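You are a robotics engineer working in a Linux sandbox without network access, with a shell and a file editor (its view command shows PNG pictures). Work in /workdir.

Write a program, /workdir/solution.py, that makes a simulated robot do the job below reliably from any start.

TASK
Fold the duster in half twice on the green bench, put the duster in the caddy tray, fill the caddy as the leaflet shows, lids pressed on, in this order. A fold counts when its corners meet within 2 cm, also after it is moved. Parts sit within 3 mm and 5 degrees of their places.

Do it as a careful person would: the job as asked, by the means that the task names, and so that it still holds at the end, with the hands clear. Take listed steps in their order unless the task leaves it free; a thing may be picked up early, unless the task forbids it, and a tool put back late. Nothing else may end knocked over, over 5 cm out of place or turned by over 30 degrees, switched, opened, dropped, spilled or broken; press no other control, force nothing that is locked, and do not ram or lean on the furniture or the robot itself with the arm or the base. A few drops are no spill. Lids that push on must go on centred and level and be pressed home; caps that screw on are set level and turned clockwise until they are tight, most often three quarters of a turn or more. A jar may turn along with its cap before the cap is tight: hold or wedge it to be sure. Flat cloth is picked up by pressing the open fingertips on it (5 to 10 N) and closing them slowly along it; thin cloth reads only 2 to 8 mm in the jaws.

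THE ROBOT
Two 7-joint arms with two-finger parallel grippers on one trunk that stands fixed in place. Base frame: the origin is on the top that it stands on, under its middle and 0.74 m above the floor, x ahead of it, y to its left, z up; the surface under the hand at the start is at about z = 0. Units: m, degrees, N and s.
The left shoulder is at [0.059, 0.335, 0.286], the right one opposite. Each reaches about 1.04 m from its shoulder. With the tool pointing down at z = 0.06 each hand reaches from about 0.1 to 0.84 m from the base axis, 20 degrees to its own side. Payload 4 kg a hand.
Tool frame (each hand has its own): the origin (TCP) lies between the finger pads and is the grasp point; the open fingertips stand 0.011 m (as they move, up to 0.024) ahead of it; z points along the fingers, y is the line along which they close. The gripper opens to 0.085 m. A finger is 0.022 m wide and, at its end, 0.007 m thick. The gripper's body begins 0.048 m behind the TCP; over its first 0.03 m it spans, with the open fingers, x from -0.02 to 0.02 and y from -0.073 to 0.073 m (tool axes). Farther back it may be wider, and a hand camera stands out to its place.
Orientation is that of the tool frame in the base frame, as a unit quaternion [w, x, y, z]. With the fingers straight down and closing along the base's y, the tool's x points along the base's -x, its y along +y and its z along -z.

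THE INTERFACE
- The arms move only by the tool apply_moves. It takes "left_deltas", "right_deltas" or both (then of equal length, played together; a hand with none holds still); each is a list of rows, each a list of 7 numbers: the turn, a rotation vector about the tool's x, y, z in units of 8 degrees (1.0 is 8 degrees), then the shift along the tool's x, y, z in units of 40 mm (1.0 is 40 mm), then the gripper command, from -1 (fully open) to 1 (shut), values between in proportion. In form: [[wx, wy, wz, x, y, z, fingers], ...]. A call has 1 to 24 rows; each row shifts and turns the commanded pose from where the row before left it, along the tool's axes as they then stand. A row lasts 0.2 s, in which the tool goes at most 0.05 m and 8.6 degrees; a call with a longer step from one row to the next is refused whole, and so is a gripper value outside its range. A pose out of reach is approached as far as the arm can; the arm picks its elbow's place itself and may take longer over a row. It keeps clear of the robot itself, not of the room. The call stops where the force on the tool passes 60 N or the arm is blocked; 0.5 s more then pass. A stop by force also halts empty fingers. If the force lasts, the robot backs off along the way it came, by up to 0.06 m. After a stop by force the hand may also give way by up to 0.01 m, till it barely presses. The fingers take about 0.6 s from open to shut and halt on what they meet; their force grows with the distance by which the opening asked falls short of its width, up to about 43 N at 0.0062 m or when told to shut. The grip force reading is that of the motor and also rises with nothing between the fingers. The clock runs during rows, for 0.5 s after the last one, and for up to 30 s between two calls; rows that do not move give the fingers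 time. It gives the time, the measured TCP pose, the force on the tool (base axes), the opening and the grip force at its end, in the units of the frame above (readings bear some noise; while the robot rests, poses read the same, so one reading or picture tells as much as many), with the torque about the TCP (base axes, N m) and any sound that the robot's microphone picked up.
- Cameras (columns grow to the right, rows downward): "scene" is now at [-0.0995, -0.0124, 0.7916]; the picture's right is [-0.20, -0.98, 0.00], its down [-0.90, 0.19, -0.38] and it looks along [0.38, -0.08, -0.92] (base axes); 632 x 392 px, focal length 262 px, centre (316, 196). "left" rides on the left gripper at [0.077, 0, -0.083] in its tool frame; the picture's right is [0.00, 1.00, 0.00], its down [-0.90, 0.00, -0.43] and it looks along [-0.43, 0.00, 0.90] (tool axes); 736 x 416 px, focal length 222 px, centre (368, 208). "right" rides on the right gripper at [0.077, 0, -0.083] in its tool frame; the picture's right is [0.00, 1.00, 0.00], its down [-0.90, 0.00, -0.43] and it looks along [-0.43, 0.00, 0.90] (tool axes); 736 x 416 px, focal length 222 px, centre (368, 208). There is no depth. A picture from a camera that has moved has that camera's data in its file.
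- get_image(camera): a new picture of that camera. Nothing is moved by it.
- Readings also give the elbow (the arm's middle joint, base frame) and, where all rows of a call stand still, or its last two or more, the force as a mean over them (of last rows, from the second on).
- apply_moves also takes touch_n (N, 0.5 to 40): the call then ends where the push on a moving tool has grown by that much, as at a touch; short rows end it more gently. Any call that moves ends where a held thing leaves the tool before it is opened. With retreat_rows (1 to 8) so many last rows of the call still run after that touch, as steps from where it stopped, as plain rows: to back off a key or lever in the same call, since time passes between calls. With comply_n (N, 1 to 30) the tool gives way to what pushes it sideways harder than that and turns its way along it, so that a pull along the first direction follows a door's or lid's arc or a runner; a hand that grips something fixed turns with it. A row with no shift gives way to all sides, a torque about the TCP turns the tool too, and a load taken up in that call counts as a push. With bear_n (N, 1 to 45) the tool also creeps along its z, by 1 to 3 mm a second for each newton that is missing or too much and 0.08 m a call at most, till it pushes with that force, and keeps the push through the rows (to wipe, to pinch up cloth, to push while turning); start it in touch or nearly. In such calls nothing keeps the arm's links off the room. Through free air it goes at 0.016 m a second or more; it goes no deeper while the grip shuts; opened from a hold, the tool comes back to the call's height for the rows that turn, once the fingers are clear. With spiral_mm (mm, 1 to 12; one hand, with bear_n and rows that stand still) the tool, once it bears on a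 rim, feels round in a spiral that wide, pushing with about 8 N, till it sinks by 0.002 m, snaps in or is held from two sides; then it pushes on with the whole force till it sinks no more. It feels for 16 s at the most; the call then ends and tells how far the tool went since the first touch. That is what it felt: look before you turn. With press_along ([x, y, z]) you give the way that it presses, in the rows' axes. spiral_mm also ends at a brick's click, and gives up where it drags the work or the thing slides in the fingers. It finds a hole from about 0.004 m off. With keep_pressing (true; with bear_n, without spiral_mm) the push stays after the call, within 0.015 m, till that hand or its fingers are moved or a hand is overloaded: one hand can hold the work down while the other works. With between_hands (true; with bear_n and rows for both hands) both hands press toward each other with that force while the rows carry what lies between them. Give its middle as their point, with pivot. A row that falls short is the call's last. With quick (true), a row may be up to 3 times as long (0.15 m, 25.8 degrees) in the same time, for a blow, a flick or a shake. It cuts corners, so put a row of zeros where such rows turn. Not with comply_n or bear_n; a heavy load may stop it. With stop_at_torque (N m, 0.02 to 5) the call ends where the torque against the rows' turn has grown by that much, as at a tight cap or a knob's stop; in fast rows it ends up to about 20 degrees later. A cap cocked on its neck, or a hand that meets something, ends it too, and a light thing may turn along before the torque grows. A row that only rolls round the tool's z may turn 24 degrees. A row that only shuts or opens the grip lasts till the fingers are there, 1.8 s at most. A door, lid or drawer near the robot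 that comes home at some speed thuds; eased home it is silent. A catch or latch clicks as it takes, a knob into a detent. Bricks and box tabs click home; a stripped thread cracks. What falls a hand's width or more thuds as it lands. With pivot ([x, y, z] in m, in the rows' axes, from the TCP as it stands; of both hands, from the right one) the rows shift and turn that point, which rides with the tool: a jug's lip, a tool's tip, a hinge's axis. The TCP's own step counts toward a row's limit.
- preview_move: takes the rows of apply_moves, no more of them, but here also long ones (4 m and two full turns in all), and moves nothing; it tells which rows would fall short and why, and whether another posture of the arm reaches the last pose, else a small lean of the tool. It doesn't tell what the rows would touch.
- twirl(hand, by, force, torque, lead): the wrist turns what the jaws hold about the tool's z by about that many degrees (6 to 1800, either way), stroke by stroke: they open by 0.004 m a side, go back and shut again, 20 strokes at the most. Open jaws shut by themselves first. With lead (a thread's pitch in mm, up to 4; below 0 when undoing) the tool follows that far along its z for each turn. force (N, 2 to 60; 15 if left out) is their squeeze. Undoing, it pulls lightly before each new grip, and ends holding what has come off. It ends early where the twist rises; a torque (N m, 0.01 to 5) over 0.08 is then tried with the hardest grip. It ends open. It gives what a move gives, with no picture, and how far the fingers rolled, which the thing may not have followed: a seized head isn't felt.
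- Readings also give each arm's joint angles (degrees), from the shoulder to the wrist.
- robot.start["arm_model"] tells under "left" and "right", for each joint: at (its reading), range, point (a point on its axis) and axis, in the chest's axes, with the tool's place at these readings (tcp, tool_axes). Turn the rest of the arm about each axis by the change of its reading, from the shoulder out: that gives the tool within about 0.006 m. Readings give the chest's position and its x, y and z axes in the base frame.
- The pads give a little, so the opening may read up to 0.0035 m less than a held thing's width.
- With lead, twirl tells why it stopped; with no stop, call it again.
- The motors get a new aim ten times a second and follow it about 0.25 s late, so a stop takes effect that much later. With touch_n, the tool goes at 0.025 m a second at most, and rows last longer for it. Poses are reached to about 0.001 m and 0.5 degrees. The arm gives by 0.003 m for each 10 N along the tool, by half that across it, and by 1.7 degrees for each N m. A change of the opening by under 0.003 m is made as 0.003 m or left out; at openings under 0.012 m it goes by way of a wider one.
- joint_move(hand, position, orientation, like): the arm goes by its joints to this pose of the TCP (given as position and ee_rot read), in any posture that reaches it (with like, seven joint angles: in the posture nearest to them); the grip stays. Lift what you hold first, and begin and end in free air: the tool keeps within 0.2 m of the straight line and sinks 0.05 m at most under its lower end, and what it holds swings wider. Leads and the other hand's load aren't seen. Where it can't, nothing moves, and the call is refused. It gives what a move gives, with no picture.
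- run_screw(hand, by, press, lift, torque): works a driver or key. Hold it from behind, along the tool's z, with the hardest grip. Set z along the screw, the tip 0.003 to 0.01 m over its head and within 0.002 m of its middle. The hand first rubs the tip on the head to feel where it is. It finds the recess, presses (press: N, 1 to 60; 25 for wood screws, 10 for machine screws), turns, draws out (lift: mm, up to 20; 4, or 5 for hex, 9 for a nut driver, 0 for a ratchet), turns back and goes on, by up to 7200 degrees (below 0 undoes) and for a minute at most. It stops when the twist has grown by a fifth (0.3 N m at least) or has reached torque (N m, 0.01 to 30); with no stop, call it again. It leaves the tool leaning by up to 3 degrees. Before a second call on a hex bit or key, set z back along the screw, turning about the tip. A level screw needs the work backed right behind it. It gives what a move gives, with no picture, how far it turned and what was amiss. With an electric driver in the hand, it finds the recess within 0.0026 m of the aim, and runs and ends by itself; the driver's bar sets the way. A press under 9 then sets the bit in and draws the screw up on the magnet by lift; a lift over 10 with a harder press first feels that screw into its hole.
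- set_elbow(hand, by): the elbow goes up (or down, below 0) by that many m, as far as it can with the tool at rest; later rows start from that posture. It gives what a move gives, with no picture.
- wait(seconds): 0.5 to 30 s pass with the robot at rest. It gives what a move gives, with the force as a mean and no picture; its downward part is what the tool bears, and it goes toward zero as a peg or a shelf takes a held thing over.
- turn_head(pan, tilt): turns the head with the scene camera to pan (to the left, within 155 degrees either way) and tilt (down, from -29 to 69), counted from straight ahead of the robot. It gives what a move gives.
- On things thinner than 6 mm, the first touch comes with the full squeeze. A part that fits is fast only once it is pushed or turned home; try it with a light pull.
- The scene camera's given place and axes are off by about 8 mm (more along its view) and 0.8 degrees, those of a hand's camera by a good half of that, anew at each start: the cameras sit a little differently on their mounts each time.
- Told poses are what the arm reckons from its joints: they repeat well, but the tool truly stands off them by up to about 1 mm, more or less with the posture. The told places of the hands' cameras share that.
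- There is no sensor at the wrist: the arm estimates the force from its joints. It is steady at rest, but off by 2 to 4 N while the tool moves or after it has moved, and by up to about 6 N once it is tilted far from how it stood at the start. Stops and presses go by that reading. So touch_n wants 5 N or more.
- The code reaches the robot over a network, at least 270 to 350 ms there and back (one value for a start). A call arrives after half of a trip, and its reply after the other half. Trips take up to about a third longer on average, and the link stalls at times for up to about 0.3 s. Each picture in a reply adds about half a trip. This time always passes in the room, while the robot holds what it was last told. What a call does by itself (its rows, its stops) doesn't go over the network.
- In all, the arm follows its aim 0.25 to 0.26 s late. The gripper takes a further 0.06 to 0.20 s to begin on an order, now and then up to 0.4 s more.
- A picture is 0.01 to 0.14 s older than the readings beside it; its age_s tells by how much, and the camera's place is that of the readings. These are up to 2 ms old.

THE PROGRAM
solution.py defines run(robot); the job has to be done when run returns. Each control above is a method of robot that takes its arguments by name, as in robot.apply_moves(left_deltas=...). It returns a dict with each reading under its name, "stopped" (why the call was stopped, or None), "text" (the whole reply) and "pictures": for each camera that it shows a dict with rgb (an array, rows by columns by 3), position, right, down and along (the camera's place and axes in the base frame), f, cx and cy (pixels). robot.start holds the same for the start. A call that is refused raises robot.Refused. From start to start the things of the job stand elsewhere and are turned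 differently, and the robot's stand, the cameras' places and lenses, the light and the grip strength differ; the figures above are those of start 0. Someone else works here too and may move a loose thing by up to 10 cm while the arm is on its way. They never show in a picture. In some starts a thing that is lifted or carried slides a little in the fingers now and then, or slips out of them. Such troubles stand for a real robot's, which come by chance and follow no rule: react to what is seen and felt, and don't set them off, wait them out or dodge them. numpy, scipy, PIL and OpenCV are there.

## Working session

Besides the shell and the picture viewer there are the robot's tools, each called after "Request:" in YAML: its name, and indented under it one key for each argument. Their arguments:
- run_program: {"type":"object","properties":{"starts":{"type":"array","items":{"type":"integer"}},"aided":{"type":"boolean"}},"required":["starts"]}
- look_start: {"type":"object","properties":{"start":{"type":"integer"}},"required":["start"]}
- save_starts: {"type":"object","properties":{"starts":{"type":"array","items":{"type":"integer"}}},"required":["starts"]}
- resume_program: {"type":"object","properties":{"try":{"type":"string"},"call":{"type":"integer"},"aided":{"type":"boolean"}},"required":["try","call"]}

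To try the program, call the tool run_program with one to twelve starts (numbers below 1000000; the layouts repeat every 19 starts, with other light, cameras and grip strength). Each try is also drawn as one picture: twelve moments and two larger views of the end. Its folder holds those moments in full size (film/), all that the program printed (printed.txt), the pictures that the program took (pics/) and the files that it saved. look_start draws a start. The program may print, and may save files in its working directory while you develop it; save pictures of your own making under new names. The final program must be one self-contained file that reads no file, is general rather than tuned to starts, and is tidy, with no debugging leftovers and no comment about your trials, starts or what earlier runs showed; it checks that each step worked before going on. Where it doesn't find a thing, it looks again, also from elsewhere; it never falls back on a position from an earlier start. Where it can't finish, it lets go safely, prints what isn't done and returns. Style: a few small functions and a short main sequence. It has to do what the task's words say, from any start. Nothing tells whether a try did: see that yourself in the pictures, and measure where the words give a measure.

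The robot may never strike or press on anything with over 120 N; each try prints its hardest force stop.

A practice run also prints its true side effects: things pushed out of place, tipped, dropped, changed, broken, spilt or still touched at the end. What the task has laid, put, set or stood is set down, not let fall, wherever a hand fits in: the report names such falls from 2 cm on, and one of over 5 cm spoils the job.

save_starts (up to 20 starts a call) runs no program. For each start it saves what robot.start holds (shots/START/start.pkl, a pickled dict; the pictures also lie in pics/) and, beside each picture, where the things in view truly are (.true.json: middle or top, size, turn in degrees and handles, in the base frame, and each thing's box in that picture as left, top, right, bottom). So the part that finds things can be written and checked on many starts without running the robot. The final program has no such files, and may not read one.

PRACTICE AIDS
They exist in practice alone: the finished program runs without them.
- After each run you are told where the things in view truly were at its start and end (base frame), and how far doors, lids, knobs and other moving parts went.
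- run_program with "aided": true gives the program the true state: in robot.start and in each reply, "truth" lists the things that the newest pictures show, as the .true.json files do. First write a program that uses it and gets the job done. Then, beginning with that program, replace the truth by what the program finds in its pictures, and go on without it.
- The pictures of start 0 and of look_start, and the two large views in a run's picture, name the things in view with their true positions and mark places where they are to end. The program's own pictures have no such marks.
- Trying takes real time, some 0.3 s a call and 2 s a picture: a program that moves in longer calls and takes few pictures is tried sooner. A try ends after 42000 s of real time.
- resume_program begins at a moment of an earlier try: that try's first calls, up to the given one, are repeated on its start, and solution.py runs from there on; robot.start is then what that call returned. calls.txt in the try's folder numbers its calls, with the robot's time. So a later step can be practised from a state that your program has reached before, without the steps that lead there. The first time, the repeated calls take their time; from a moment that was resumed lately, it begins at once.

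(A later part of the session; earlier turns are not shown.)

```bash
cd /workdir && cat src/40_see.py src/70_fill.py
```

```text
# ---------------------------------------------------------------- pictures

# Shades as seen against the grey board: log brightness, log red/green, log green/blue, then the spread of each.
SHADES = [("green", (-0.60, -0.16, 0.14), (0.35, 0.05, 0.045)),
          ("grey", (0.05, 0.00, 0.00), (0.28, 0.02, 0.02)),
          ("cream", (-0.08, 0.035, 0.08), (0.30, 0.02, 0.03)),
          ("wood", (-0.18, 0.21, 0.39), (0.28, 0.04, 0.07)), ("shadow", (-0.85, 0.26, 0.45), (0.30, 0.04, 0.07)),
          ("amber", (-0.62, 0.31, 0.90), (0.28, 0.04, 0.20)), ("amber", (-0.55, 0.27, 0.60), (0.28, 0.04, 0.10)),
          ("yellow", (-0.15, 0.20, 1.00), (0.35, 0.05, 0.25)),
          ("blue", (-0.66, -0.38, -0.30), (0.30, 0.13, 0.08)),
          ("red", (-0.80, 0.82, 0.12), (0.30, 0.16, 0.08)),
          ("brown", (-0.90, 0.34, 0.25), (0.32, 0.07, 0.07)), ("brown", (-0.45, 0.24, 0.10), (0.22, 0.06, 0.05)),
          ("brown", (-0.02, 0.11, 0.02), (0.20, 0.035, 0.025)),
          ("black", (-1.25, 0.03, 0.02), (0.35, 0.035, 0.045)), ("black", (-1.90, 0.13, 0.13), (0.45, 0.06, 0.07)),
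          ("black", (-0.55, 0.015, -0.025), (0.25, 0.02, 0.02))]
METAL, WOOD, GOLD = "grey or cream", "wood or shadow", "yellow or amber or wood or shadow or cream"
COLOURS = [*dict.fromkeys(name for name, _, _ in SHADES), METAL, WOOD, GOLD, "amber or cream", "blue or cream", "cream or cream"]


@dataclass
class Picture:
    """One camera picture, white-balanced, with the camera's place."""
    rgb: np.ndarray
    camera: np.ndarray
    focal: float
    centre: np.ndarray
    free: np.ndarray    # pixels that the robot's own hands do not cover

    def project(self, points):
        local = (np.asarray(points) - self.camera[:3, 3]) @ self.camera[:3, :3]
        return local[..., :2] / np.maximum(local[..., 2:], 1e-3) * self.focal + self.centre

    def rays(self, pixels):
        flat = (np.asarray(pixels) - self.centre) / self.focal
        return unit(np.concatenate([flat, np.ones_like(flat[..., :1])], axis=-1) @ self.camera[:3, :3].T)

    def on_level(self, pixels, height):
        rays = self.rays(pixels)
        return self.camera[:3, 3] + rays * (height - self.camera[2, 3]) / np.minimum(rays[..., 2:], -1e-3)

    def cells(self, pixels):
        """Row and column indices; what falls outside lands on the border, which is never free."""
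        return tuple((pixels[..., 1 - k] + 0.5).clip(0, self.free.shape[k] - 1).astype(int) for k in (0, 1))

    @cached_property
    def tones(self):
        logs = np.log(cv2.GaussianBlur(self.rgb, (0, 0), 0.7) + 0.04)
        return logs @ np.float32([[1 / 3, 1, 0], [1 / 3, -1, 1], [1 / 3, 0, -1]])

    @cached_property
    def chances(self):
        """How likely each pixel is to have each of the colours."""
        likely = np.array([(1 + np.square(self.tones - np.float32(mean)) @ np.float32(spread) ** -2 / 8) ** -6
                           for _, mean, spread in SHADES])
        belongs = np.float32([[name in colour for name, _, _ in SHADES] for colour in COLOURS])
        return np.tensordot(belongs, likely / (likely.sum(axis=0) + 1e-4), 1)

    def chance(self, *colours):
        return sum(self.chances[COLOURS.index(colour)] for colour in colours)


def sample(image, pixels):
    """Image values at pixel places of any shape; 0 outside the image."""
    pixels = np.asarray(pixels, np.float32)
    flat = pixels.reshape(-1, 2)
    padded = np.r_[flat, np.zeros((512 - len(flat) % 512, 2), np.float32)].reshape(-1, 512, 2)
    values = cv2.remap(image.astype(np.float32, copy=False), padded, None, cv2.INTER_LINEAR)
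    return values.reshape(-1, *image.shape[2:])[:len(flat)].reshape(*pixels.shape[:-1], *image.shape[2:])


def blobs(mask, smallest=1):
    """Connected parts of a mask, largest first."""
    count, labels, stats, _ = cv2.connectedComponentsWithStats(mask.astype(np.uint8))
    areas = stats[:, cv2.CC_STAT_AREA]
    return [labels == i for i in sorted(range(1, count), key=lambda i: -areas[i]) if areas[i] >= smallest]


def grown(mask, by):
    disc = cv2.getStructuringElement(cv2.MORPH_ELLIPSE, (2 * abs(by) + 1,) * 2)
    return (cv2.dilate if by > 0 else cv2.erode)(mask.astype(np.uint8), disc) > 0


def white_of(rgb):
    """What the grey board would look like, judged by the green bench."""
    smooth = cv2.blur(rgb, (5, 5)).reshape(-1, 3) + 1
    green = smooth[(smooth[:, 1] / np.sqrt(smooth[:, 0] * smooth[:, 2]) > 1.12) & (smooth[:, 1] > 0.97 * smooth[:, 0])]
    if len(green) < 3000:
        raise Trouble("the green bench is not in view")
    return np.float32(np.median(green / green[:, 1:2], axis=0) * np.percentile(green[:, 1], 65) / (0.53, 0.63, 0.545))


def hand_hulls(opening):
    """Corner points of the convex pieces of a gripper, in its tool frame."""
    half, tip = opening / 2, fingertip(opening)
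    pad = [(x, y, z) for x in (-0.012, 0.012) for y, z in
           ((half - 0.001, tip + 0.001), (half + 0.009, tip + 0.001), (half - 0.001, tip - 0.04), (half + 0.016, tip - 0.04))]
    link = [(x, y, z) for x in (-0.02, 0.02) for y, z in
            ((half + 0.001, tip - 0.04), (half + 0.03, tip - 0.044), (half / 2 + 0.052, -0.07), (0.005, -0.07))]
    palm = list(itertools.product((-0.02, 0.038), (-0.036, 0.036), (-0.085, -0.058)))
    return [np.array(piece) * [1, side, 1] for piece in (pad, link, palm) for side in (1, -1)]


def picture_of(rig, camera, shot):
    rgb = shot["rgb"].astype(np.float32)
    if camera not in rig.white:
        rig.white[camera] = white_of(rgb)
    axes = Rotation.from_matrix(np.transpose([shot["right"], shot["down"], shot["along"]])).as_matrix()
    before, after = rig.mount.get(camera, (np.eye(4), np.eye(4)))
    picture = Picture(rgb / rig.white[camera], before @ pose(shot["position"], axes) @ after, shot["f"],
                      np.array([shot["cx"], shot["cy"]]) - 0.5, np.pad(np.ones(np.subtract(rgb.shape[:2], 4), np.uint8), 2))
    for hand in HANDS:
        for piece in hand_hulls(rig.width(hand)):
            corners = apply(rig.tool(hand), piece)
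            if hand == camera or ((corners - picture.camera[:3, 3]) @ axes[:, 2]).min() > 0.01:
                cv2.fillConvexPoly(picture.free, cv2.convexHull(picture.project(corners).clip(-9000, 9000).astype(np.int32)), 0)
    return picture


def look(rig, camera):
    return picture_of(rig, camera, rig.robot.get_image(camera=camera)["pictures"][camera])


# ---------------------------------------------------------------- filling the caddy

# Places to look from: x and y from the caddy's middle, height, yaw and lean.
SURVEY = {"right": [(0, -0.08, 0.17, 0, -10), (-0.11, -0.25, 0.2, 0, -12), (-0.05, -0.34, 0.18, -90, -15),
                    (-0.10, 0.02, 0.17, -90, -15), (-0.08, -0.10, 0.18, -180, 0)],
          "left": [(-0.07, 0.15, 0.17, 180, -15), (-0.05, 0.08, 0.17, 270, -15)]}
CLOSE = (10, 7, 5, 3, 3, 2, 2)


def view(rig, hand, place):
    rig.travel(hand, pose(rig.room.board[:3, 3] + place[:3], downward(*place[3:])))
    return look(rig, hand)


def survey(rig, parts, pictures=None):
    """Find these parts anew."""
    rig.jaws({HAND: FULL_OPEN})
    pictures = pictures or [view(rig, HAND, place) for place in SURVEY[HAND]]
    track_caddy(rig, pictures, 0.005, (12, 9, 6, 4, 3, 2, 2))
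    find_parts(rig, parts, pictures)
    for part in parts:
        if part.frame is not None and not part.seated(rig.room.caddy) and (rest := settled(rig, part, part.frame)) is not None:
            part.frame = rest
    log('  survey', rig.robot.n, [p.name for p in parts if p.frame is None])


def look_at(rig, part, spreads):
    """Fit a part's pose again to a close picture."""
    frame, quality = refine(part, part.frame, [look(rig, HAND)], spreads, CLOSE)
    note(rig, 'look', part, frame, quality, part.frame)
    if quality < 0.2:
        raise Trouble(f"the {part.name} is not where it should be")
    part.frame = frame


def take(rig, move):
    """From just above the part, look closely, close in and grip it."""
    part = move.part
    flat = settled(rig, part, part.frame) is not None
    look_at(rig, part, (0.004, 0.004, 1e-5, 1e-5, 1e-5, 0.1) if flat else (0.002, 0.002, 0.0005, 0.02, 0.02, 0.03))
    pick = part.frame @ move.grip
    rig.glide({HAND: [move.backed(pick, 0.8)]}, 0.08)
    if rig.glide({HAND: [pick]}, 0.025, touch_n=7) and norm(rig.tool(HAND)[:3, 3] - pick[:3, 3]) > 0.003:
        raise Trouble(f"the fingers met something beside the {part.name}")
    rig.jaws({HAND: move.width - 0.008}, 6)
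    log('  gripped', round(rig.width(HAND) - move.width, 4), rig.state['right_gripper_force'])
    if abs(rig.width(HAND) - move.width + 0.001) > 0.004:
        raise Trouble(f"the {part.name} is not in the fingers")
    grip = inv(part.frame) @ rig.tool(HAND)
    move.grip = shifted(grip, -grip[:3, 1] * (grip[:3, 1] @ grip[:3, 3]))


def check_grip(rig, move):
    """See how the part sits in the fingers, for it may have slid, and where the caddy is."""
    part, picture = move.part, look(rig, HAND)
    held = inv(move.grip)

    def moved(values):
        return about(part.middle(held), nudge(values)) @ held

    values, borne = fit_edges([(part.shape, picture)], lambda v: [rig.tool(HAND) @ moved(v)],
                              (0.003, 0.0003, 0.003, 0.003, 0.08, 0.003), CLOSE)
    log('  inhand', rig.robot.n, (values[:3] * 1000).round(1), np.degrees(values[4]).round(1), borne.round())
    note(rig, 'held', part, rig.tool(HAND) @ moved(values), 0, rig.tool(HAND) @ held)
    move.grip, part.frame = inv(moved(values)), rig.tool(HAND) @ moved(values)
    if move.homeward:
        before = rig.room.caddy
        if not track_caddy(rig, [picture]):
            raise Trouble("the caddy is not where it was")
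        move.goal = rig.room.caddy @ inv(before) @ move.goal


def put(rig, move):
    """Lower the part onto its goal, feeling for the pocket if it lands on the rim, and let go."""
    place = move.goal @ move.grip
    rig.settle(HAND, shifted(place, 0.016 * Z), 0.0003)
    touched = rig.glide({HAND: [shifted(place, -0.005 * Z)]}, 0.012, touch_n=6)
    log('  touched', touched, ((rig.tool(HAND) - place)[:3, 3] * 1000).round(1), rig.force(HAND))
    if move.homeward and rig.tool(HAND)[2, 3] - place[2, 3] > 0.005:
        rig.play({HAND: [[0] * 6 + [rig.command(HAND)]] * 4}, bear_n=10, spiral_mm=4, press_along=(-rig.tool(HAND)[2, :3]).tolist())
        log('  SPIRAL', ((rig.tool(HAND) - place)[:3, 3] * 1000).round(1), rig.force(HAND))
    rig.jaws({HAND: move.opening}, 4)
    rig.glide({HAND: [move.backed(rig.tool(HAND))]}, 0.08)
    move.part.frame = move.goal


def press_lid(rig, part):
    """Push a lid with the shut fingertips on its middle, harder and harder until it snaps on."""
    top = pose(apply(part.frame, Z * part.height) + Z * fingertip(0), downward(bearing(-rig.tool(HAND)[:3, 0])))
    rig.jaws({HAND: 0})
    rig.travel(HAND, shifted(top, 0.02 * Z), top, ignore=rig.parts)
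    rig.glide({HAND: [shifted(top, -0.004 * Z)]}, 0.012, touch_n=6)
    for force in (20, 30, 38, 45):
        rig.play({HAND: [[0] * 6 + [1]] * 8}, bear_n=force)
        log('  lid press', force, ((rig.tool(HAND) - top)[:3, 3] * 1000).round(1), rig.force(HAND))
        if "snap" in rig.heard:
            break
    rig.glide({HAND: [shifted(top, 0.03 * Z)]}, 0.05)
    if "snap" not in rig.heard:
        raise Trouble(f"the {part.name} has not snapped on")


def move_part(rig, part):
    """Make one move with a part: into its place, or into a better pose for that."""
    move, way = plan_move(rig, part)
    log(part.name, 'call', rig.robot.n, 't', rig.robot.t, 'home', move.homeward, 'tilt', round(angle_between(part.frame[:3, 2], Z)),
        'pitch', [round(angle_between((f @ move.grip)[:3, 2], -Z)) for f in (part.frame, move.goal)], 'swings', len(way[1]))
    rig.jaws({HAND: move.opening})
    rig.go(HAND, way)
    take(rig, move)
    try:
        rig.glide({HAND: carry_path(rig, move, rig.tool(HAND))}, 0.12)
        check_grip(rig, move)
    except Trouble:
        if rig.width(HAND) > move.width - 0.005:
            rig.glide({HAND: [shifted(rig.tool(HAND), -0.15 * Z)]}, 0.025, touch_n=6)
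        raise
    put(rig, move)
    look_at(rig, part, (0.002, 0.002, 0.002, 0.05, 0.05, 0.05))
    if not move.homeward:
        part.frame = settled(rig, part, part.frame)
    elif part.seated(rig.room.caddy):
        part.frame = move.goal
    else:
        raise Trouble(f"the {part.name} does not sit in its place")


def let_go(rig, hand):
    """Open the fingers a little and lift the hand clear."""
    with suppress(Trouble):
        rig.jaws({hand: min(rig.width(hand) + 0.016, FULL_OPEN)}, 3)
    with suppress(Trouble):
        rig.glide({hand: [raised(rig.tool(hand), min(rig.tool(hand)[2, 3] + 0.07, 0.16))]}, 0.08)


def fit_part(rig, part):
    """Get a part into its place, and a lid pressed on."""
    rig.heard.clear()
    for _ in range(12):
        try:
            if part.frame is None:
                survey(rig, rig.parts[rig.parts.index(part):])
            elif not part.seated(rig.room.caddy):
                move_part(rig, part)
            else:
                return press_lid(rig, part) if part.name.endswith("lid") else None
        except Trouble as trouble:
            log('TROUBLE', trouble)
            print(f"{part.name}: {trouble}; trying again")
            part.frame = None
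            let_go(rig, HAND)
    raise Trouble(f"the {part.name} is not in its place")
```

```bash
cd /workdir && cat > dev/exp9.py <<'E'
import os
def T(rig,tag,cam='scene',ref=None):
    rig.robot.get_image(camera=cam); t=true_things(rig,'duster')
    if not t: log(tag,'unseen'); return
    C=np.array(t[0]['own_corners']); D=norm(C[:,None]-C)
    log(tag,rig.robot.n,'t',rig.robot.t,'open',t[0]['lies_open'],'top',t[0]['top_z'],mm(C-(C[2]*[1,1,0] if ref is None else ref)),'near',mm(np.sort(D)[:,1]),'max',mm(D.max()),'c2',mm(C[2]))
    return C,np.array(t[0]['corners']),np.array(t[0]['centre'])
def pinch2(rig,grips,onward,opening,bear=8):
    low={h:shifted(f,Z*(0.004+0.011*abs(f[2,0]))) for h,f in grips.items()}
    rig.jaws(dict.fromkeys(grips,opening))
    rig.line_up({h:[shifted(low[h],0.05*Z),low[h],*(s[h] for s in onward)] for h in grips})
    rig.glide({h:[low[h]] for h in grips},0.08)
    g=1-2*opening/FULL_OPEN; fingers=np.r_[np.full(3,g),np.linspace(g,1,int(opening/.0045)),1]
    rig.opening.update(dict.fromkeys(grips,0))
    rig.play(dict.fromkeys(grips,np.c_[np.zeros((len(fingers),6)),fingers]),bear_n=bear)
    log('  pinched',rig.robot.n,[(rig.width(h),round(angle_between(rig.tool(h)[:3,2],-Z))) for h in grips],mm(tips_of(rig,list(grips))))
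def lay_path(L,drag,end):
    return [(0,L+.015),(.01,L),(.04,L-.015),(.07,L-.04),(L+drag-.04,end+.025),(L+drag,end)]
def run(robot):
    rig=Rig(Spy(robot)); log(os.getcwd())
    C,K,m=T(rig,'flat'); c=np.array(true_things(rig,'care caddy')[0]['centre']); rig.room=Room(pose(level(c)),pose(level(c))); cy=c[1]
    op1,op2,op3=.04,.05,.03
    try:
        # fold 1: crease along y
        A,B=level((C[1]+C[2])/2),level((C[0]+C[3])/2); e=unit(A-B); d=turn(Z,90)@e   # d: towards the robot
        tips=np.array([A-.018*e,B+.018*e]); mid=tips.mean(0); start=tips+d*(mid[0]-.57)
        up=[holding(rig,tips+.03*Z,leans=(5,-5)),holding(rig,(tips+start)/2+.15*Z,leans=(10,-15))]
        down=[holding(rig,start+s*d+z*Z,leans=(10,-15)) for s,z in lay_path(.13,.06,.006)]
        pinch2(rig,holding(rig,tips,square=True),up+down,op1); T(rig,'pinch1','left')
        carry(rig,up+down[:1],.08); T(rig,'hang1','left'); look(rig,'scene')
        carry(rig,down[1:],.08); T(rig,'laid1','left')
        release(rig,HANDS,.0*d)
        stand_back(rig); rig.jaws({'left':FULL_OPEN}); rig.travel('left',pose([.42,cy+.45,.25],downward(200,-15)))
        C,K,m=T(rig,'FOLD1','left')
        # fold 2: one hand, crease along x
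        A,B=level((C[1]+C[2])/2),level((C[0]+C[3])/2); d=unit(B-A); n=turn(Z,90)@d
        tip=(A+B)/2-.07*n; yaw=bearing(d)+270
        start=np.array([tip[0],cy+.56,0])
        up=[holding(rig,[tip+.03*Z],yaw),holding(rig,[(tip+start)/2+.15*Z],yaw)]
        down=[holding(rig,[start+s*d+z*Z],yaw) for s,z in lay_path(.125,.06,.008)]
        pinch2(rig,holding(rig,[tip],yaw,square=True),up+down,op2); T(rig,'pinch2','left')
        carry(rig,up+down[:1],.08); T(rig,'hang2','right'); look(rig,'scene')
        carry(rig,down[1:],.08); T(rig,'laid2','left'); crease=tips_of(rig,['left'])[0]
        release(rig,['left'],.0*d)
        rig.jaws({'left':FULL_OPEN}); rig.travel('left',pose([.42,cy+.42,.2],downward(200,-15)))
        C,K,m=T(rig,'FOLD2','left')
        stand_back(rig,-.3)
        tip=level(crease); start=np.array([c[0],cy+.20,0]); d=-Y
        up=[holding(rig,[tip+.03*Z],yaw),holding(rig,[tip+.15*Z],yaw)]
        down=[holding(rig,[start+s*d+z*Z],180) for s,z in ((-.02,.16),(0,.15),(.04,.14),(.09,.11),(.16,.05),(.19,.03))]
        pinch2(rig,holding(rig,[tip],yaw,square=True),up+down,op3); T(rig,'pinch3','left')
        carry(rig,up+down[:1],.08); T(rig,'hang3','left')
        carry(rig,down[1:],.08); T(rig,'laid3','left')
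        release(rig,['left'],.0*d)
        rig.jaws({'left':FULL_OPEN}); rig.travel('left',pose([c[0]-.02,cy+.08,.2],downward(200,-15)))
        T(rig,'TRAY','left')
    except Trouble as e: log('END',e); print(e)
E
dev/build.sh dev/cloth_notes.py dev/exp9.py; grep -n "get_image" runs/016_start0/calls.txt | sed -n 14,20p; sed -n 66,74p runs/016_start3/calls.txt
```

```text
48:48 112.6 s get_image
51:51 117.4 s get_image
54:54 128.2 s get_image
61:61 141.8 s get_image
63:63 144.1 s get_image
69:69 155.2 s get_image
72:72 162.8 s get_image
66 155.6 s apply_moves
67 157.0 s apply_moves
68 160.6 s apply_moves
69 160.9 s get_image
70 162.7 s apply_moves
71 163.0 s get_image
72 164.8 s apply_moves
73 167.3 s joint_move
74 170.9 s joint_move
```

Request:
resume_program:
  try: "016_start0"
  call: 83
  aided: true

```text
start 0: the program ran to its end; ended at 316 s after 54 calls; force stops 0; side effects: none; picture: runs/017_start0/film.png
truly, at the start (base frame, m): duster middle [0.365, 0.42, 0.017], its own corners [[0.29, 0.347, 0.012], [0.268, 0.432, 0.014], [0.429, 0.43, 0.001], [0.409, 0.327, 0.001]], 25% lying open; green bench top [0.375, -0.085, 0.0], turned 90.0 degrees; caddy tray top [0.415, -0.028, 0.018], turned 90.0 degrees; small oil bottle middle [0.147, -0.386, 0.015], turned -90.0 degrees; small cleaner bottle middle [0.269, -0.431, 0.015], turned 180.0 degrees; small cream bottle middle [0.278, -0.203, 0.053], turned 119.0 degrees; polish tin middle [0.195, 0.052, 0.022], turned -177.0 degrees; polish tin middle [0.272, -0.048, 0.026], turned 83.0 degrees; shine brush middle [0.187, -0.301, 0.023], turned 127.0 degrees; polish knob middle [0.357, -0.447, 0.014], turned -37.0 degrees; polish lid middle [0.466, -0.357, 0.017], turned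 21.0 degrees; polish lid middle [0.201, -0.122, 0.016], turned -10.0 degrees; care caddy middle [0.415, -0.107, 0.026], turned -90.0 degrees; caddy board middle [0.365, -0.155, 0.006], turned -90.0 degrees; caddy leaflet middle [0.664, -0.065, 0.133], turned -93.0 degrees
truly, at the end (base frame, m): duster middle [0.415, -0.047, 0.024], its own corners [[0.461, 0.032, 0.019], [0.475, 0.032, 0.033], [0.502, 0.021, 0.02], [0.458, 0.021, 0.019]], 29% lying open; green bench top [0.375, -0.085, 0.0], turned 90.0 degrees; caddy tray top [0.415, -0.028, 0.018], turned 90.0 degrees; small oil bottle middle [0.147, -0.386, 0.015], turned -90.0 degrees; small cleaner bottle middle [0.269, -0.431, 0.015], turned 180.0 degrees; small cream bottle middle [0.278, -0.203, 0.053], turned 119.0 degrees; polish tin middle [0.195, 0.052, 0.022], turned -177.0 degrees; polish tin middle [0.272, -0.048, 0.026], turned 83.0 degrees; shine brush middle [0.187, -0.301, 0.023], turned 127.0 degrees; polish knob middle [0.357, -0.447, 0.014], turned -37.0 degrees; polish lid middle [0.466, -0.357, 0.017], turned 21.0 degrees; polish lid middle [0.201, -0.122, 0.016], turned -10.0 degrees; care caddy middle [0.415, -0.107, 0.026], turned -90.0 degrees; caddy board middle [0.365, -0.155, 0.006], turned -90.0 degrees; caddy leaflet middle [0.664, -0.065, 0.133], turned -93.0 degrees
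truly, parts that move: brown mailer right inner wall turns from 90 (shut) to 0 (open) degrees: 0 at the start, 0 to 0 on the way, 0 at the end; brown mailer right outer wall turns from 90 (shut) to 0 (open) degrees: -0 at the start, -0 to -0 on the way, -0 at the end; brown mailer right lid wing turns from 90 (shut) to 0 (open) degrees: 0 at the start, 0 to 0 on the way, 0 at the end
```

```bash
cd /workdir; cat runs/017_start0/log.txt | cut -c1-220; ls runs/017_start0/pics | grep png | tr '\n' ' '
```

```text
[  280] /workdir/runs/017_start0
[  281] flat 1 t 0 open 1.0 top 0.011 [[-244,-338,1],[-286,-47,1],[0,0,1],[34,-283,9]] near [284,290,285,284] max 417 c2 [577,542,1]
[  321]   pinched 8 [(0.0026, 0), (0.0026, 9)] [[437,501,1],[470,253,1]]
[  323] pinch1 9 t 213.4 open 0.9 top 0.024 [[-214,-335,1],[-256,-43,1],[0,0,1],[33,-286,9]] near [252,260,260,252] max 398 c2 [562,543,1]
[  348] hang1 11 t 218.6 open 0.09 top 0.156 [[52,-278,10],[-6,-3,14],[0,0,6],[70,-268,22]] near [24,10,10,24] max 283 c2 [538,522,6]
[  376] laid1 14 t 224.5 open 0.48 top 0.023 [[40,-293,1],[-14,-3,14],[0,0,11],[31,-283,11]] near [17,15,15,17] max 296 c2 [492,528,11]
[  400] FOLD1 21 t 238.7 open 0.51 top 0.016 [[40,-292,1],[-13,-3,14],[0,0,11],[32,-283,11]] near [16,14,14,16] max 295 c2 [492,528,11]
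[  447]   pinched 25 [(0.0045, 0)] [[439,373,2]]
[  450] pinch2 26 t 255.2 open 0.45 top 0.043 [[33,-274,1],[-12,-5,13],[0,0,9],[26,-264,11]] near [16,14,14,16] max 276 c2 [483,519,9]
[  473] hang2 28 t 260.0 open 0.12 top 0.165 [[-37,-59,1],[-25,-13,1],[0,0,1],[-16,-55,12]] near [24,28,28,24] max 70 c2 [491,461,1]
[  499] laid2 31 t 265.6 open 0.26 top 0.042 [[-47,-22,1],[-23,-1,13],[0,0,1],[-26,-54,9]] near [34,26,26,39] max 60 c2 [506,413,1]
[  538] FOLD2 37 t 279.6 open 0.27 top 0.032 [[-47,-23,1],[-24,-1,13],[0,0,1],[-26,-55,9]] near [34,27,27,39] max 61 c2 [506,414,1]
[  561]   pinched 42 [(0.0083, 0)] [[466,269,4]]
[  564] pinch3 43 t 292.6 open 0.25 top 0.036 [[-47,-19,1],[-23,-1,12],[0,0,1],[-28,-54,9]] near [32,26,26,41] max 61 c2 [510,406,1]
[  599] hang3 46 t 300.0 open 0.09 top 0.182 [[-39,-45,30],[-28,-11,26],[0,0,37],[-46,-51,46]] near [18,32,32,18] max 69 c2 [489,136,37]
[  631] laid3 48 t 305.6 open 0.25 top 0.065 [[-40,13,19],[-27,12,34],[0,0,19],[-43,2,19]] near [11,20,33,11] max 43 c2 [501,18,19]
[  659] TRAY 54 t 315.4 open 0.29 top 0.053 [[-41,11,19],[-27,11,33],[0,0,20],[-44,0,19]] near [11,20,32,11] max 44 c2 [502,21,20]
109_scene.png 118_left.png 121_left.png 122_scene.png 124_left.png 132_left.png 138_left.png 140_right.png 141_scene.png 143_left.png 150_left.png 157_left.png 160_left.png 162_left.png 169_left.png 
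```

```bash
cd /workdir && cat > dev/m.py <<'E'
# m.py run n1,n2,... cols [scale] : montage of recorded pictures
import sys,glob,cv2,numpy as np
run=sys.argv[1]; files=sorted(glob.glob(f'runs/{run}/pics/*.png'))
sel=[f for k in sys.argv[2].split(',') for f in files if f.split('/')[-1].startswith(k)]
n=int(sys.argv[3]); s=float(sys.argv[4]) if len(sys.argv)>4 else 1
ims=[]
for f in sel:
    im=cv2.resize(cv2.imread(f),(int(736*s),int(416*s)),interpolation=cv2.INTER_CUBIC if s>1 else cv2.INTER_AREA); cv2.putText(im,f.split('/')[-1],(3,14),0,.5,(255,255,255),1); ims.append(im)
ims+=[ims[0]*0]*(-len(ims)%n)
cv2.imwrite('v/a.png',np.vstack([np.hstack(ims[i:i+n]) for i in range(0,len(ims),n)]))
E
python3 dev/m.py 017_start0 118,121,124,132,138,140,143,150,157,160,162,169 3 .85
```

```text
(no output)
```

View /workdir/v/a.png

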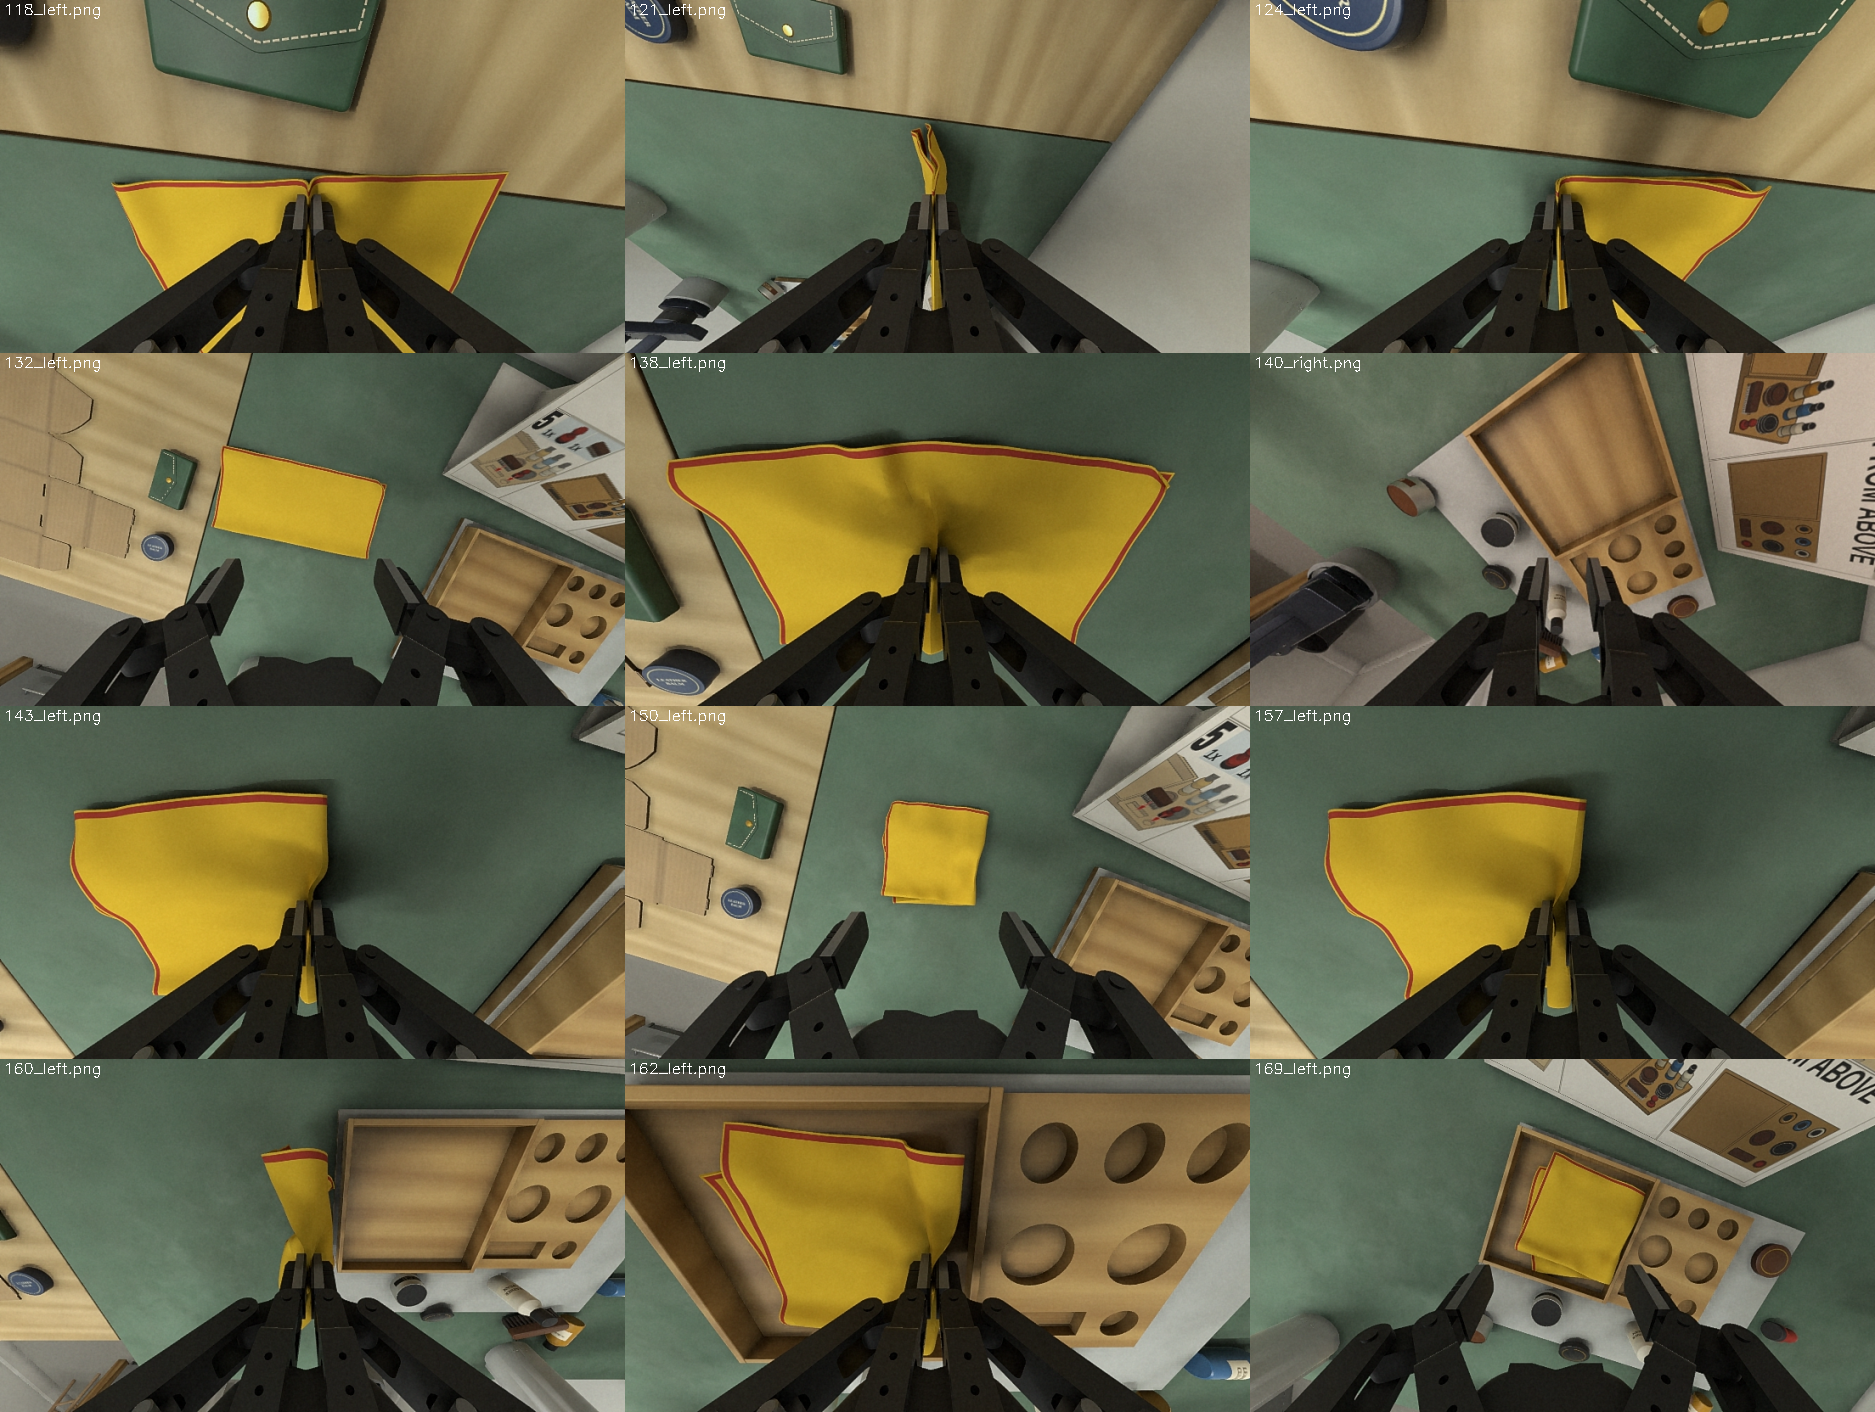

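```bash
cd /workdir && cat dev/t_dry.py dev/off.py; for s in 3 7 10 9 2; do grep -E "VIEW" runs/016_start$s/log.txt | grep "layers 1" | cut -c1-40; done
```

```text
import sys,time; sys.path.insert(0,'/workdir/dev')
from off import *; from truth_tab import truth
import cv2
for s in map(int,sys.argv[1:]):
    ns=load_src('/workdir/dev/cloth_notes.py','/workdir/dev/why.py'); globals().update({k:v for k,v in ns.items() if k[:2]!='__'})
    f=Fake(ns,s); f.truth=None; T=truth(s); c=level([t for t in T if t['name']=='care caddy'][0]['centre']); L=[t for t in T if t['name']=='caddy leaflet'][0]['centre'][1]-c[1]
    rig=Rig(f); f.rig=rig; rig.folded=False; rig.room=Room(pose(c),pose(c),(L-.225,L+.225)); cy=c[1]
    W=lambda h:max(rig.state[h+'_grip_width'],.002); rig.width=W
    def rect(x,y,a,b,ang=5): return np.array([x,cy+y,.002])+np.array([[a,b,0],[-a,b,0],[-a,-b,0],[a,-b,0]])/2@turn(Z,ang).T
    d=[t for t in T if t['name']=='duster'][0]['centre']; S={'poly':rect(d[0],d[1]-cy,.09,.16,20)}
    def look(rig,h):
        tool=rig.tool(h); cam=tool@pose(CAMERA,np.transpose([[0,1,0],unit([-.9,0,-.43]),unit([-.43,0,.9])]))
        p=Picture(np.zeros((416,736,3),np.float32)+np.float32([.5,.58,.5]),cam,222,np.array([367.5,207.5]),np.pad(np.ones((412,732),np.uint8),2)); Q=S['poly']; m=Q.mean(0)
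        for ins,col in ((0,(1.15,.92,.25)),(.002,(.85,.27,.2)),(.007,(1.15,.92,.25))):
            R=Q+unit(m-Q)*ins; R=np.concatenate([np.linspace(a,b,30) for a,b in zip(R,np.roll(R,1,0))]); R=R[(R-cam[:3,3])@cam[:3,2]>.02]
            cv2.fillPoly(p.rgb,[(p.project(R)*8).astype(np.int32)],col,8,3)
        for piece in hand_hulls(W(h)): cv2.fillConvexPoly(p.free,cv2.convexHull(p.project(apply(tool,piece)).clip(-9000,9000).astype(np.int32)),0)
        return p
    ns['look']=look
    def wrap(name,after,before=None):
        g=ns[name]
        def w(*a,**k):
            t=f.t; t0=time.time()
            if before: before(*a)
            r=g(*a,**k); after(*a); print('  ',name,round(f.t-t),'s, cpu',round(time.time()-t0,1)); return r
        ns[name]=w
    wrap('pull',lambda *a:S.update(poly=rect(.49,.43,.24,.18,8)))
    wrap('spread',lambda *a:S.update(poly=rect(.46,.475,.288,.288)))
    wrap('fold',lambda r,v,l:S.update(poly=rect(.46,.46,.288,.144) if l==1 else rect(.45,.46,.144,.144)))
    wrap('stow',lambda *a:S.update(poly=rect(c[0],.079,.144,.144,0)))
    g=ns['far_corner']
    def fc(rig,h,ahead,out):
        if rig.tool(h)[2,3]>.16 and h=='left':
            m=S['poly'].mean(0); S['poly']=S['poly']+np.where(((S['poly']-m)@ahead>0)[:,None],-.09*ahead,.0)
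        return g(rig,h,ahead,out)
    ns['far_corner']=fc
    nb=ns['neighbours']; ns['neighbours']=lambda cs:nb(cs) if S['poly'][:,0].ptp()>.2 else [] if False else nb(cs) if np.ptp(S['poly'][:,0])>.2 else []
    ns['neighbours']=lambda cs:nb(cs) if np.ptp(S['poly'][:,0])>.2 else []
    print('start',s,c)
    rig.glide({h:[pose(level(rig.tool(h)[:3,3],.24),downward())] for h in HANDS}); rig.travel('left',pose(c+[-.02,.5,.2],downward(0,-15)))
    stand_back(rig,-.3); [view(rig,'left',p) for p in SURVEY['left']]; m=np.array([.39,cy+.5,0]); rig.travel('left',pose(m+[0,-.06,.25],downward(200,-15))); print('  t',f.t)
    try: ns['do_duster'](rig,m)
    except Trouble as e: print('END',e)
    print('  t',f.t)
# offline stand-in for the robot: kinematics only
import pickle,glob,sys,numpy as np
sys.path.insert(0,'/workdir/dev')
def load_src(*extra):
    src=''.join(open(f).read() for f in sorted(glob.glob('/workdir/src/*.py')))+open('/workdir/dev/devlib.py').read()+''.join(open(f).read() for f in extra)
    import types
    m=types.ModuleType('__main__'); ns=m.__dict__; exec(compile(src,'/tmp/all.py','exec'),ns); open('/tmp/all.py','w').write(src); return ns
class Fake:
    class Refused(Exception): pass
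    def __init__(s,ns,start):
        s.ns=ns; s.start=pickle.load(open(f'/workdir/shots/{start}/start.pkl','rb')); s.st=dict(s.start); s.t=0; s.n=0
        s.arms={h:ns['Arm'](s.start['arm_model'][h],s.start['chest position']) for h in ('left','right')}
        s.q={h:np.radians(s.start[h+'_joint angles']) for h in s.arms}; s.rig=None; s.verbose=True
    def reply(s):
        st=dict(s.st); st['stopped']=None; s.n+=1
        for h,a in s.arms.items():
            T=a.forward(s.q[h][None])[0][0]; x,y,z,w=s.ns['Rotation'].from_matrix(T[:3,:3]).as_quat()
            st[h+'_position']=T[:3,3].tolist(); st[h+'_ee_rot']=[w,x,y,z]; st[h+'_joint angles']=np.degrees(s.q[h]).round(1).tolist()
        st['time_s']=round(s.t,1); s.st=st; return st
    def apply_moves(s,left_deltas=None,right_deltas=None,**kw):
        R=s.ns['Rotation']; rows={h:r for h,r in (('left',left_deltas),('right',right_deltas)) if r}
        T={h:s.arms[h].forward(s.q[h][None])[0][0] for h in rows}; n=len(next(iter(rows.values()))); worst={h:[1,99,True] for h in rows}; stop=None
        for i in range(n):
            for h in rows:
                r=np.array(rows[h][i]); assert np.linalg.norm(r[:3])*8<=8.6 and np.linalg.norm(r[3:6])*.04<=.05,r
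                T[h]=T[h]@s.ns['pose'](r[3:6]*.04,R.from_rotvec(r[:3]*8,degrees=True).as_matrix())
                q,ok=s.arms[h].solve(T[h],s.q[h][None],12); s.q[h]=q[0]; worst[h][2]&=bool(ok[0]); s.st[h+'_grip_width']=(1-r[6])/2*.085
            s.t+=.2
            if s.rig:
                old=s.rig.state; s.rig.state=s.reply(); s.n-=1
                for h in rows:
                    worst[h][0]=min(worst[h][0],s.rig.clearance(h,s.q[h][None])[0]); worst[h][1]=min(worst[h][1],s.arms[h].slack(s.q[h]))
                s.rig.state=old
            if 'touch_n' in kw and min(t[2,3] for t in T.values())<.026: stop='as much as was asked'; break
        s.t+=.9
        for h,w in worst.items():
            if s.verbose and (w[0]<-.003 or w[1]<0 or not w[2]): print('   !! call',s.n+1,h,'clear',round(w[0],3),'slack',round(w[1],1),'reached',w[2],np.degrees(s.q[h]).round(),T[h][:3,3].round(3))
        r=s.reply(); r['stopped']=stop; return r
    def joint_move(s,hand,position,orientation,like):
        s.t+=np.abs(np.degrees(s.q[hand])-like).max()/22+.9; s.q[hand]=np.radians(like); return s.reply()
    def wait(s,seconds): s.t+=seconds; return s.reply()
    def turn_head(s,**k): return s.reply()
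[  318] VIEW 71 t 162.7 layers 1 [470,47
[  279] VIEW 69 t 158.9 layers 1 [458,47
[  248] VIEW 65 t 145.7 layers 1 [456,47
[  279] VIEW 69 t 177.4 layers 1 [462,47
[  265] VIEW 68 t 155.2 layers 1 [443,48
```

```bash
cd /workdir && cat > dev/exp10.py <<'E'
import os
def T(rig,tag,cam='scene',ref=None):
    rig.robot.get_image(camera=cam); t=true_things(rig,'duster')
    if not t: log(tag,'unseen'); return
    C=np.array(t[0]['own_corners']); D=norm(C[:,None]-C)
    log(tag,rig.robot.n,'t',rig.robot.t,'open',t[0]['lies_open'],'top',t[0]['top_z'],mm(C-(C[2]*[1,1,0] if ref is None else ref)),'near',mm(np.sort(D)[:,1]),'max',mm(D.max()),'c2',mm(C[2]))
    return C,np.array(t[0]['corners']),np.array(t[0]['centre'])
def pinch2(rig,grips,onward,opening,bear=8):
    low={h:shifted(f,Z*(0.004+0.011*abs(f[2,0]))) for h,f in grips.items()}
    rig.jaws(dict.fromkeys(grips,opening))
    rig.line_up({h:[shifted(low[h],0.05*Z),low[h],*(s[h] for s in onward)] for h in grips})
    rig.glide({h:[low[h]] for h in grips},0.08)
    g=1-2*opening/FULL_OPEN; fingers=np.r_[np.full(3,g),np.linspace(g,1,int(opening/.0045)),1]
    rig.opening.update(dict.fromkeys(grips,0))
    rig.play(dict.fromkeys(grips,np.c_[np.zeros((len(fingers),6)),fingers]),bear_n=bear)
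    log('  pinched',rig.robot.n,[(rig.width(h),round(angle_between(rig.tool(h)[:3,2],-Z))) for h in grips],mm(tips_of(rig,list(grips))))
def lay_path(L,drag,end):
    return [(0,L+.02),(.01,L),(.04,L-.015),(.07,L-.04),(L+drag-.04,end+.025),(L+drag,end)]
def bar(rig,middle,angle,span,z,tw,square=False):
    lean=8 if span<.2 else 3
    return holding(rig,level(middle,z)+np.outer([.5,-.5],span*heading(angle)),(0,tw),(lean,lean if tw else -lean),square)
def dab(rig,p,yaw,forces):
    rig.jaws({'left':0}); low=holding(rig,[level(p,.004)],yaw)['left']; rig.travel('left',shifted(low,.04*Z),low)
    for f in forces:
        rig.glide({'left':[low]},.06); rig.play({'left':[[0]*6+[1]]*15},bear_n=f); rig.glide({'left':[shifted(low,.04*Z)]},.06); T(rig,f'dab{f}','left')
def above(rig,x,y,z=.25):
    stand_back(rig,min(.05,y-rig.room.board[1,3]-.35)); rig.jaws({'left':FULL_OPEN}); rig.travel('left',pose([x,y,z],downward(200,-15)))
def folds(rig,c,C,m,op=(.04,.045,.035),ins=(.018,.016),tw=(0,180),drag=.06):
    cy=c[1]
    A,B=level((C[1]+C[2])/2),level((C[0]+C[3])/2); ang=bearing(A-B); span=norm(A-B)-2*ins[0]; mid=(A+B)/2
    end=np.array([.46,cy+.32,0]); d=-Y; start=end-d*(.13+drag)
    up=[bar(rig,mid,ang,span,.03,tw[0]),bar(rig,mid,ang,span,.15,tw[0]),bar(rig,(mid+start)/2,ang/2,span,.16,tw[0])]
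    down=[bar(rig,start+s*d,0,span,z,tw[0]) for s,z in lay_path(.13,drag,.006)]
    pinch2(rig,bar(rig,mid,ang,span,0,tw[0],True),up+down,op[0]); T(rig,'pinch1','left')
    carry(rig,up+down[:1],.1); T(rig,'hang1','left')
    carry(rig,down[1:],.08); T(rig,'laid1','left')
    release(rig,HANDS,.0*d); above(rig,.43,cy+.38)
    C,K,m=T(rig,'FOLD1','left')
    A=level(C.mean(0)); ang=bearing(C[1]+C[2]-C[0]-C[3])+90; span=.144-2*ins[1]; mid=A-.070*heading(ang)
    end=np.array([.36,cy+.37,0]); d=-X; start=end-d*(.125+drag)
    up=[bar(rig,mid,ang,span,.03,tw[1]),bar(rig,(mid+start)/2,ang,span,.15,tw[1])]
    down=[bar(rig,start+s*d,90,span,z,tw[1]) for s,z in lay_path(.125,drag,.008)]
    pinch2(rig,bar(rig,mid,ang,span,0,tw[1],True),up+down,op[1]); T(rig,'pinch2','left')
    carry(rig,up+down[:1],.08); T(rig,'hang2','left')
    carry(rig,down[1:],.08); T(rig,'laid2','left')
    release(rig,HANDS,.0*d); above(rig,.40,cy+.37,.2)
    C,K,m=T(rig,'FOLD2','left')
    mid=end; start=np.array([c[0]+.10,cy+.079,0])
    up=[bar(rig,mid,90,span,.03,tw[1]),bar(rig,mid+.04*X,90,span,.19,tw[1]),bar(rig,start-.03*X,90,span,.19,tw[1])]
    down=[bar(rig,start+s*d,90,span,z,tw[1]) for s,z in ((0,.17),(.005,.15),(.035,.135),(.07,.11),(.135,.05),(.165,.027))]
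    pinch2(rig,bar(rig,mid,90,span,0,tw[1],True),up+down,op[2]); T(rig,'pinch3','left')
    carry(rig,up+down[:1],.1); T(rig,'hang3','left')
    carry(rig,down[1:],.08); T(rig,'laid3','left')
    release(rig,HANDS,.0*d); above(rig,c[0]-.02,cy+.08,.2)
    T(rig,'TRAY','left')
def run(robot):
    rig=Rig(Spy(robot)); log(os.getcwd())
    C,K,m=T(rig,'flat'); c=np.array(true_things(rig,'care caddy')[0]['centre']); rig.room=Room(pose(level(c)),pose(level(c)))
    try:
        dab(rig,C[3]+.012*unit(level(m-C[3])),200,(8,30)); C,K,m=T(rig,'flat')
        folds(rig,c,C,m)
    except Trouble as e: log('END',e); print(e)
E
cat > dev/t_exp10.py <<'E'
import sys,time; sys.path.insert(0,'/workdir/dev')
from off import *; from truth_tab import truth
for s in map(int,sys.argv[1:]):
    ns=load_src('/workdir/dev/cloth_notes.py','/workdir/dev/why.py','/workdir/dev/exp10.py'); globals().update({k:v for k,v in ns.items() if k[:2]!='__'})
    f=Fake(ns,s); f.truth=None; Tr=truth(s); c=level([t for t in Tr if t['name']=='care caddy'][0]['centre']); L=[t for t in Tr if t['name']=='caddy leaflet'][0]['centre'][1]-c[1]
    rig=Rig(f); f.rig=rig; rig.room=Room(pose(c),pose(c)); cy=c[1]; rig.width=lambda h:max(rig.state[h+'_grip_width'],.002)
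    flat=np.array([.46,cy+.475,0])+.144*np.array([[-1,-1,0],[-1,1,0],[1,1,0],[1,-1,0]])@turn(Z,6).T
    half=np.array([.46,cy+.45,0])+.144*np.array([[-1,0,0],[1,0,0],[1,0,0],[-1,0,0]])
    ns['T']=lambda rig,tag,*a:(half if tag=='FOLD1' else flat,None,flat.mean(0))
    print('start',s,c)
    rig.glide({h:[pose(level(rig.tool(h)[:3,3],.24),downward())] for h in HANDS}); rig.travel('left',pose(c+[-.02,.5,.2],downward(0,-15))); above(rig,.42,cy+.5)
    try: dab(rig,flat[3],200,(8,)); folds(rig,c,flat,flat.mean(0))
    except Trouble as e: print('END',e)
    print('  t',f.t)
E
python3 - <<'E'
import sys; sys.path.insert(0,'/workdir/dev')
from truth_tab import truth
for s in range(19): print(s,[t for t in truth(s) if t['name']=='care caddy'][0]['centre'][:2],end='; ')
E
time python3 dev/t_exp10.py 0 1 2 6
```

```text
0 [0.415, -0.107]; 1 [0.365, -0.157]; 2 [0.415, -0.207]; 3 [0.365, -0.157]; 4 [0.415, -0.157]; 5 [0.415, -0.207]; 6 [0.415, -0.207]; 7 [0.415, -0.107]; 8 [0.415, -0.207]; 9 [0.365, -0.157]; 10 [0.415, -0.107]; 11 [0.365, -0.157]; 12 [0.415, -0.207]; 13 [0.415, -0.107]; 14 [0.415, -0.207]; 15 [0.415, -0.207]; 16 [0.415, -0.107]; 17 [0.365, -0.157]; 18 [0.415, -0.157]; start 0 [ 0.415 -0.107  0.   ]
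[    1]   pinched 22 [(0.002, 3), (0.002, 7)] [[447,493,5],[473,243,5]]
[    2]   pinched 38 [(0.002, 8), (0.002, 8)] [[460,329,6],[460,217,6]]
[    2]   pinched 54 [(0.002, 8), (0.002, 8)] [[360,319,6],[360,207,6]]
  t 174.69867938337762
start 1 [ 0.365 -0.157  0.   ]
[    1]   pinched 21 [(0.002, 3), (0.002, 3)] [[447,443,5],[473,193,5]]
   !! call 29 left clear -0.006 slack 52.2 reached True [-26.  64. -66.  82.  39.  60. -37.] [0.587 0.172 0.099]
   !! call 30 left clear -0.005 slack 30.8 reached True [-30.  18. -68. 111.  34.  58. -73.] [0.43  0.223 0.25 ]
[    2]   pinched 37 [(0.002, 6), (0.002, 8)] [[460,279,5],[460,167,6]]
[    2]   pinched 53 [(0.002, 8), (0.002, 8)] [[360,269,6],[360,157,6]]
  t 172.85188515526607
start 2 [ 0.415 -0.207  0.   ]
[    1]   pinched 23 [(0.002, 3), (0.002, 3)] [[447,393,5],[473,143,5]]
[    1]   pinched 39 [(0.002, 8), (0.002, 8)] [[460,229,6],[460,117,6]]
[    2]   pinched 55 [(0.002, 8), (0.002, 8)] [[360,219,6],[360,107,6]]
  t 177.47303355726226
start 6 [ 0.415 -0.207  0.   ]
[    1]   pinched 23 [(0.002, 3), (0.002, 3)] [[447,393,5],[473,143,5]]
[    2]   pinched 39 [(0.002, 8), (0.002, 8)] [[460,229,6],[460,117,6]]
[    2]   pinched 55 [(0.002, 8), (0.002, 8)] [[360,219,6],[360,107,6]]
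  t 179.60830245118652
real	0m9.729s
user	0m9.589s
sys	0m0.136s
```

```bash
cd /workdir && dev/build.sh dev/cloth_notes.py dev/exp10.py
```

```text
(no output)
```

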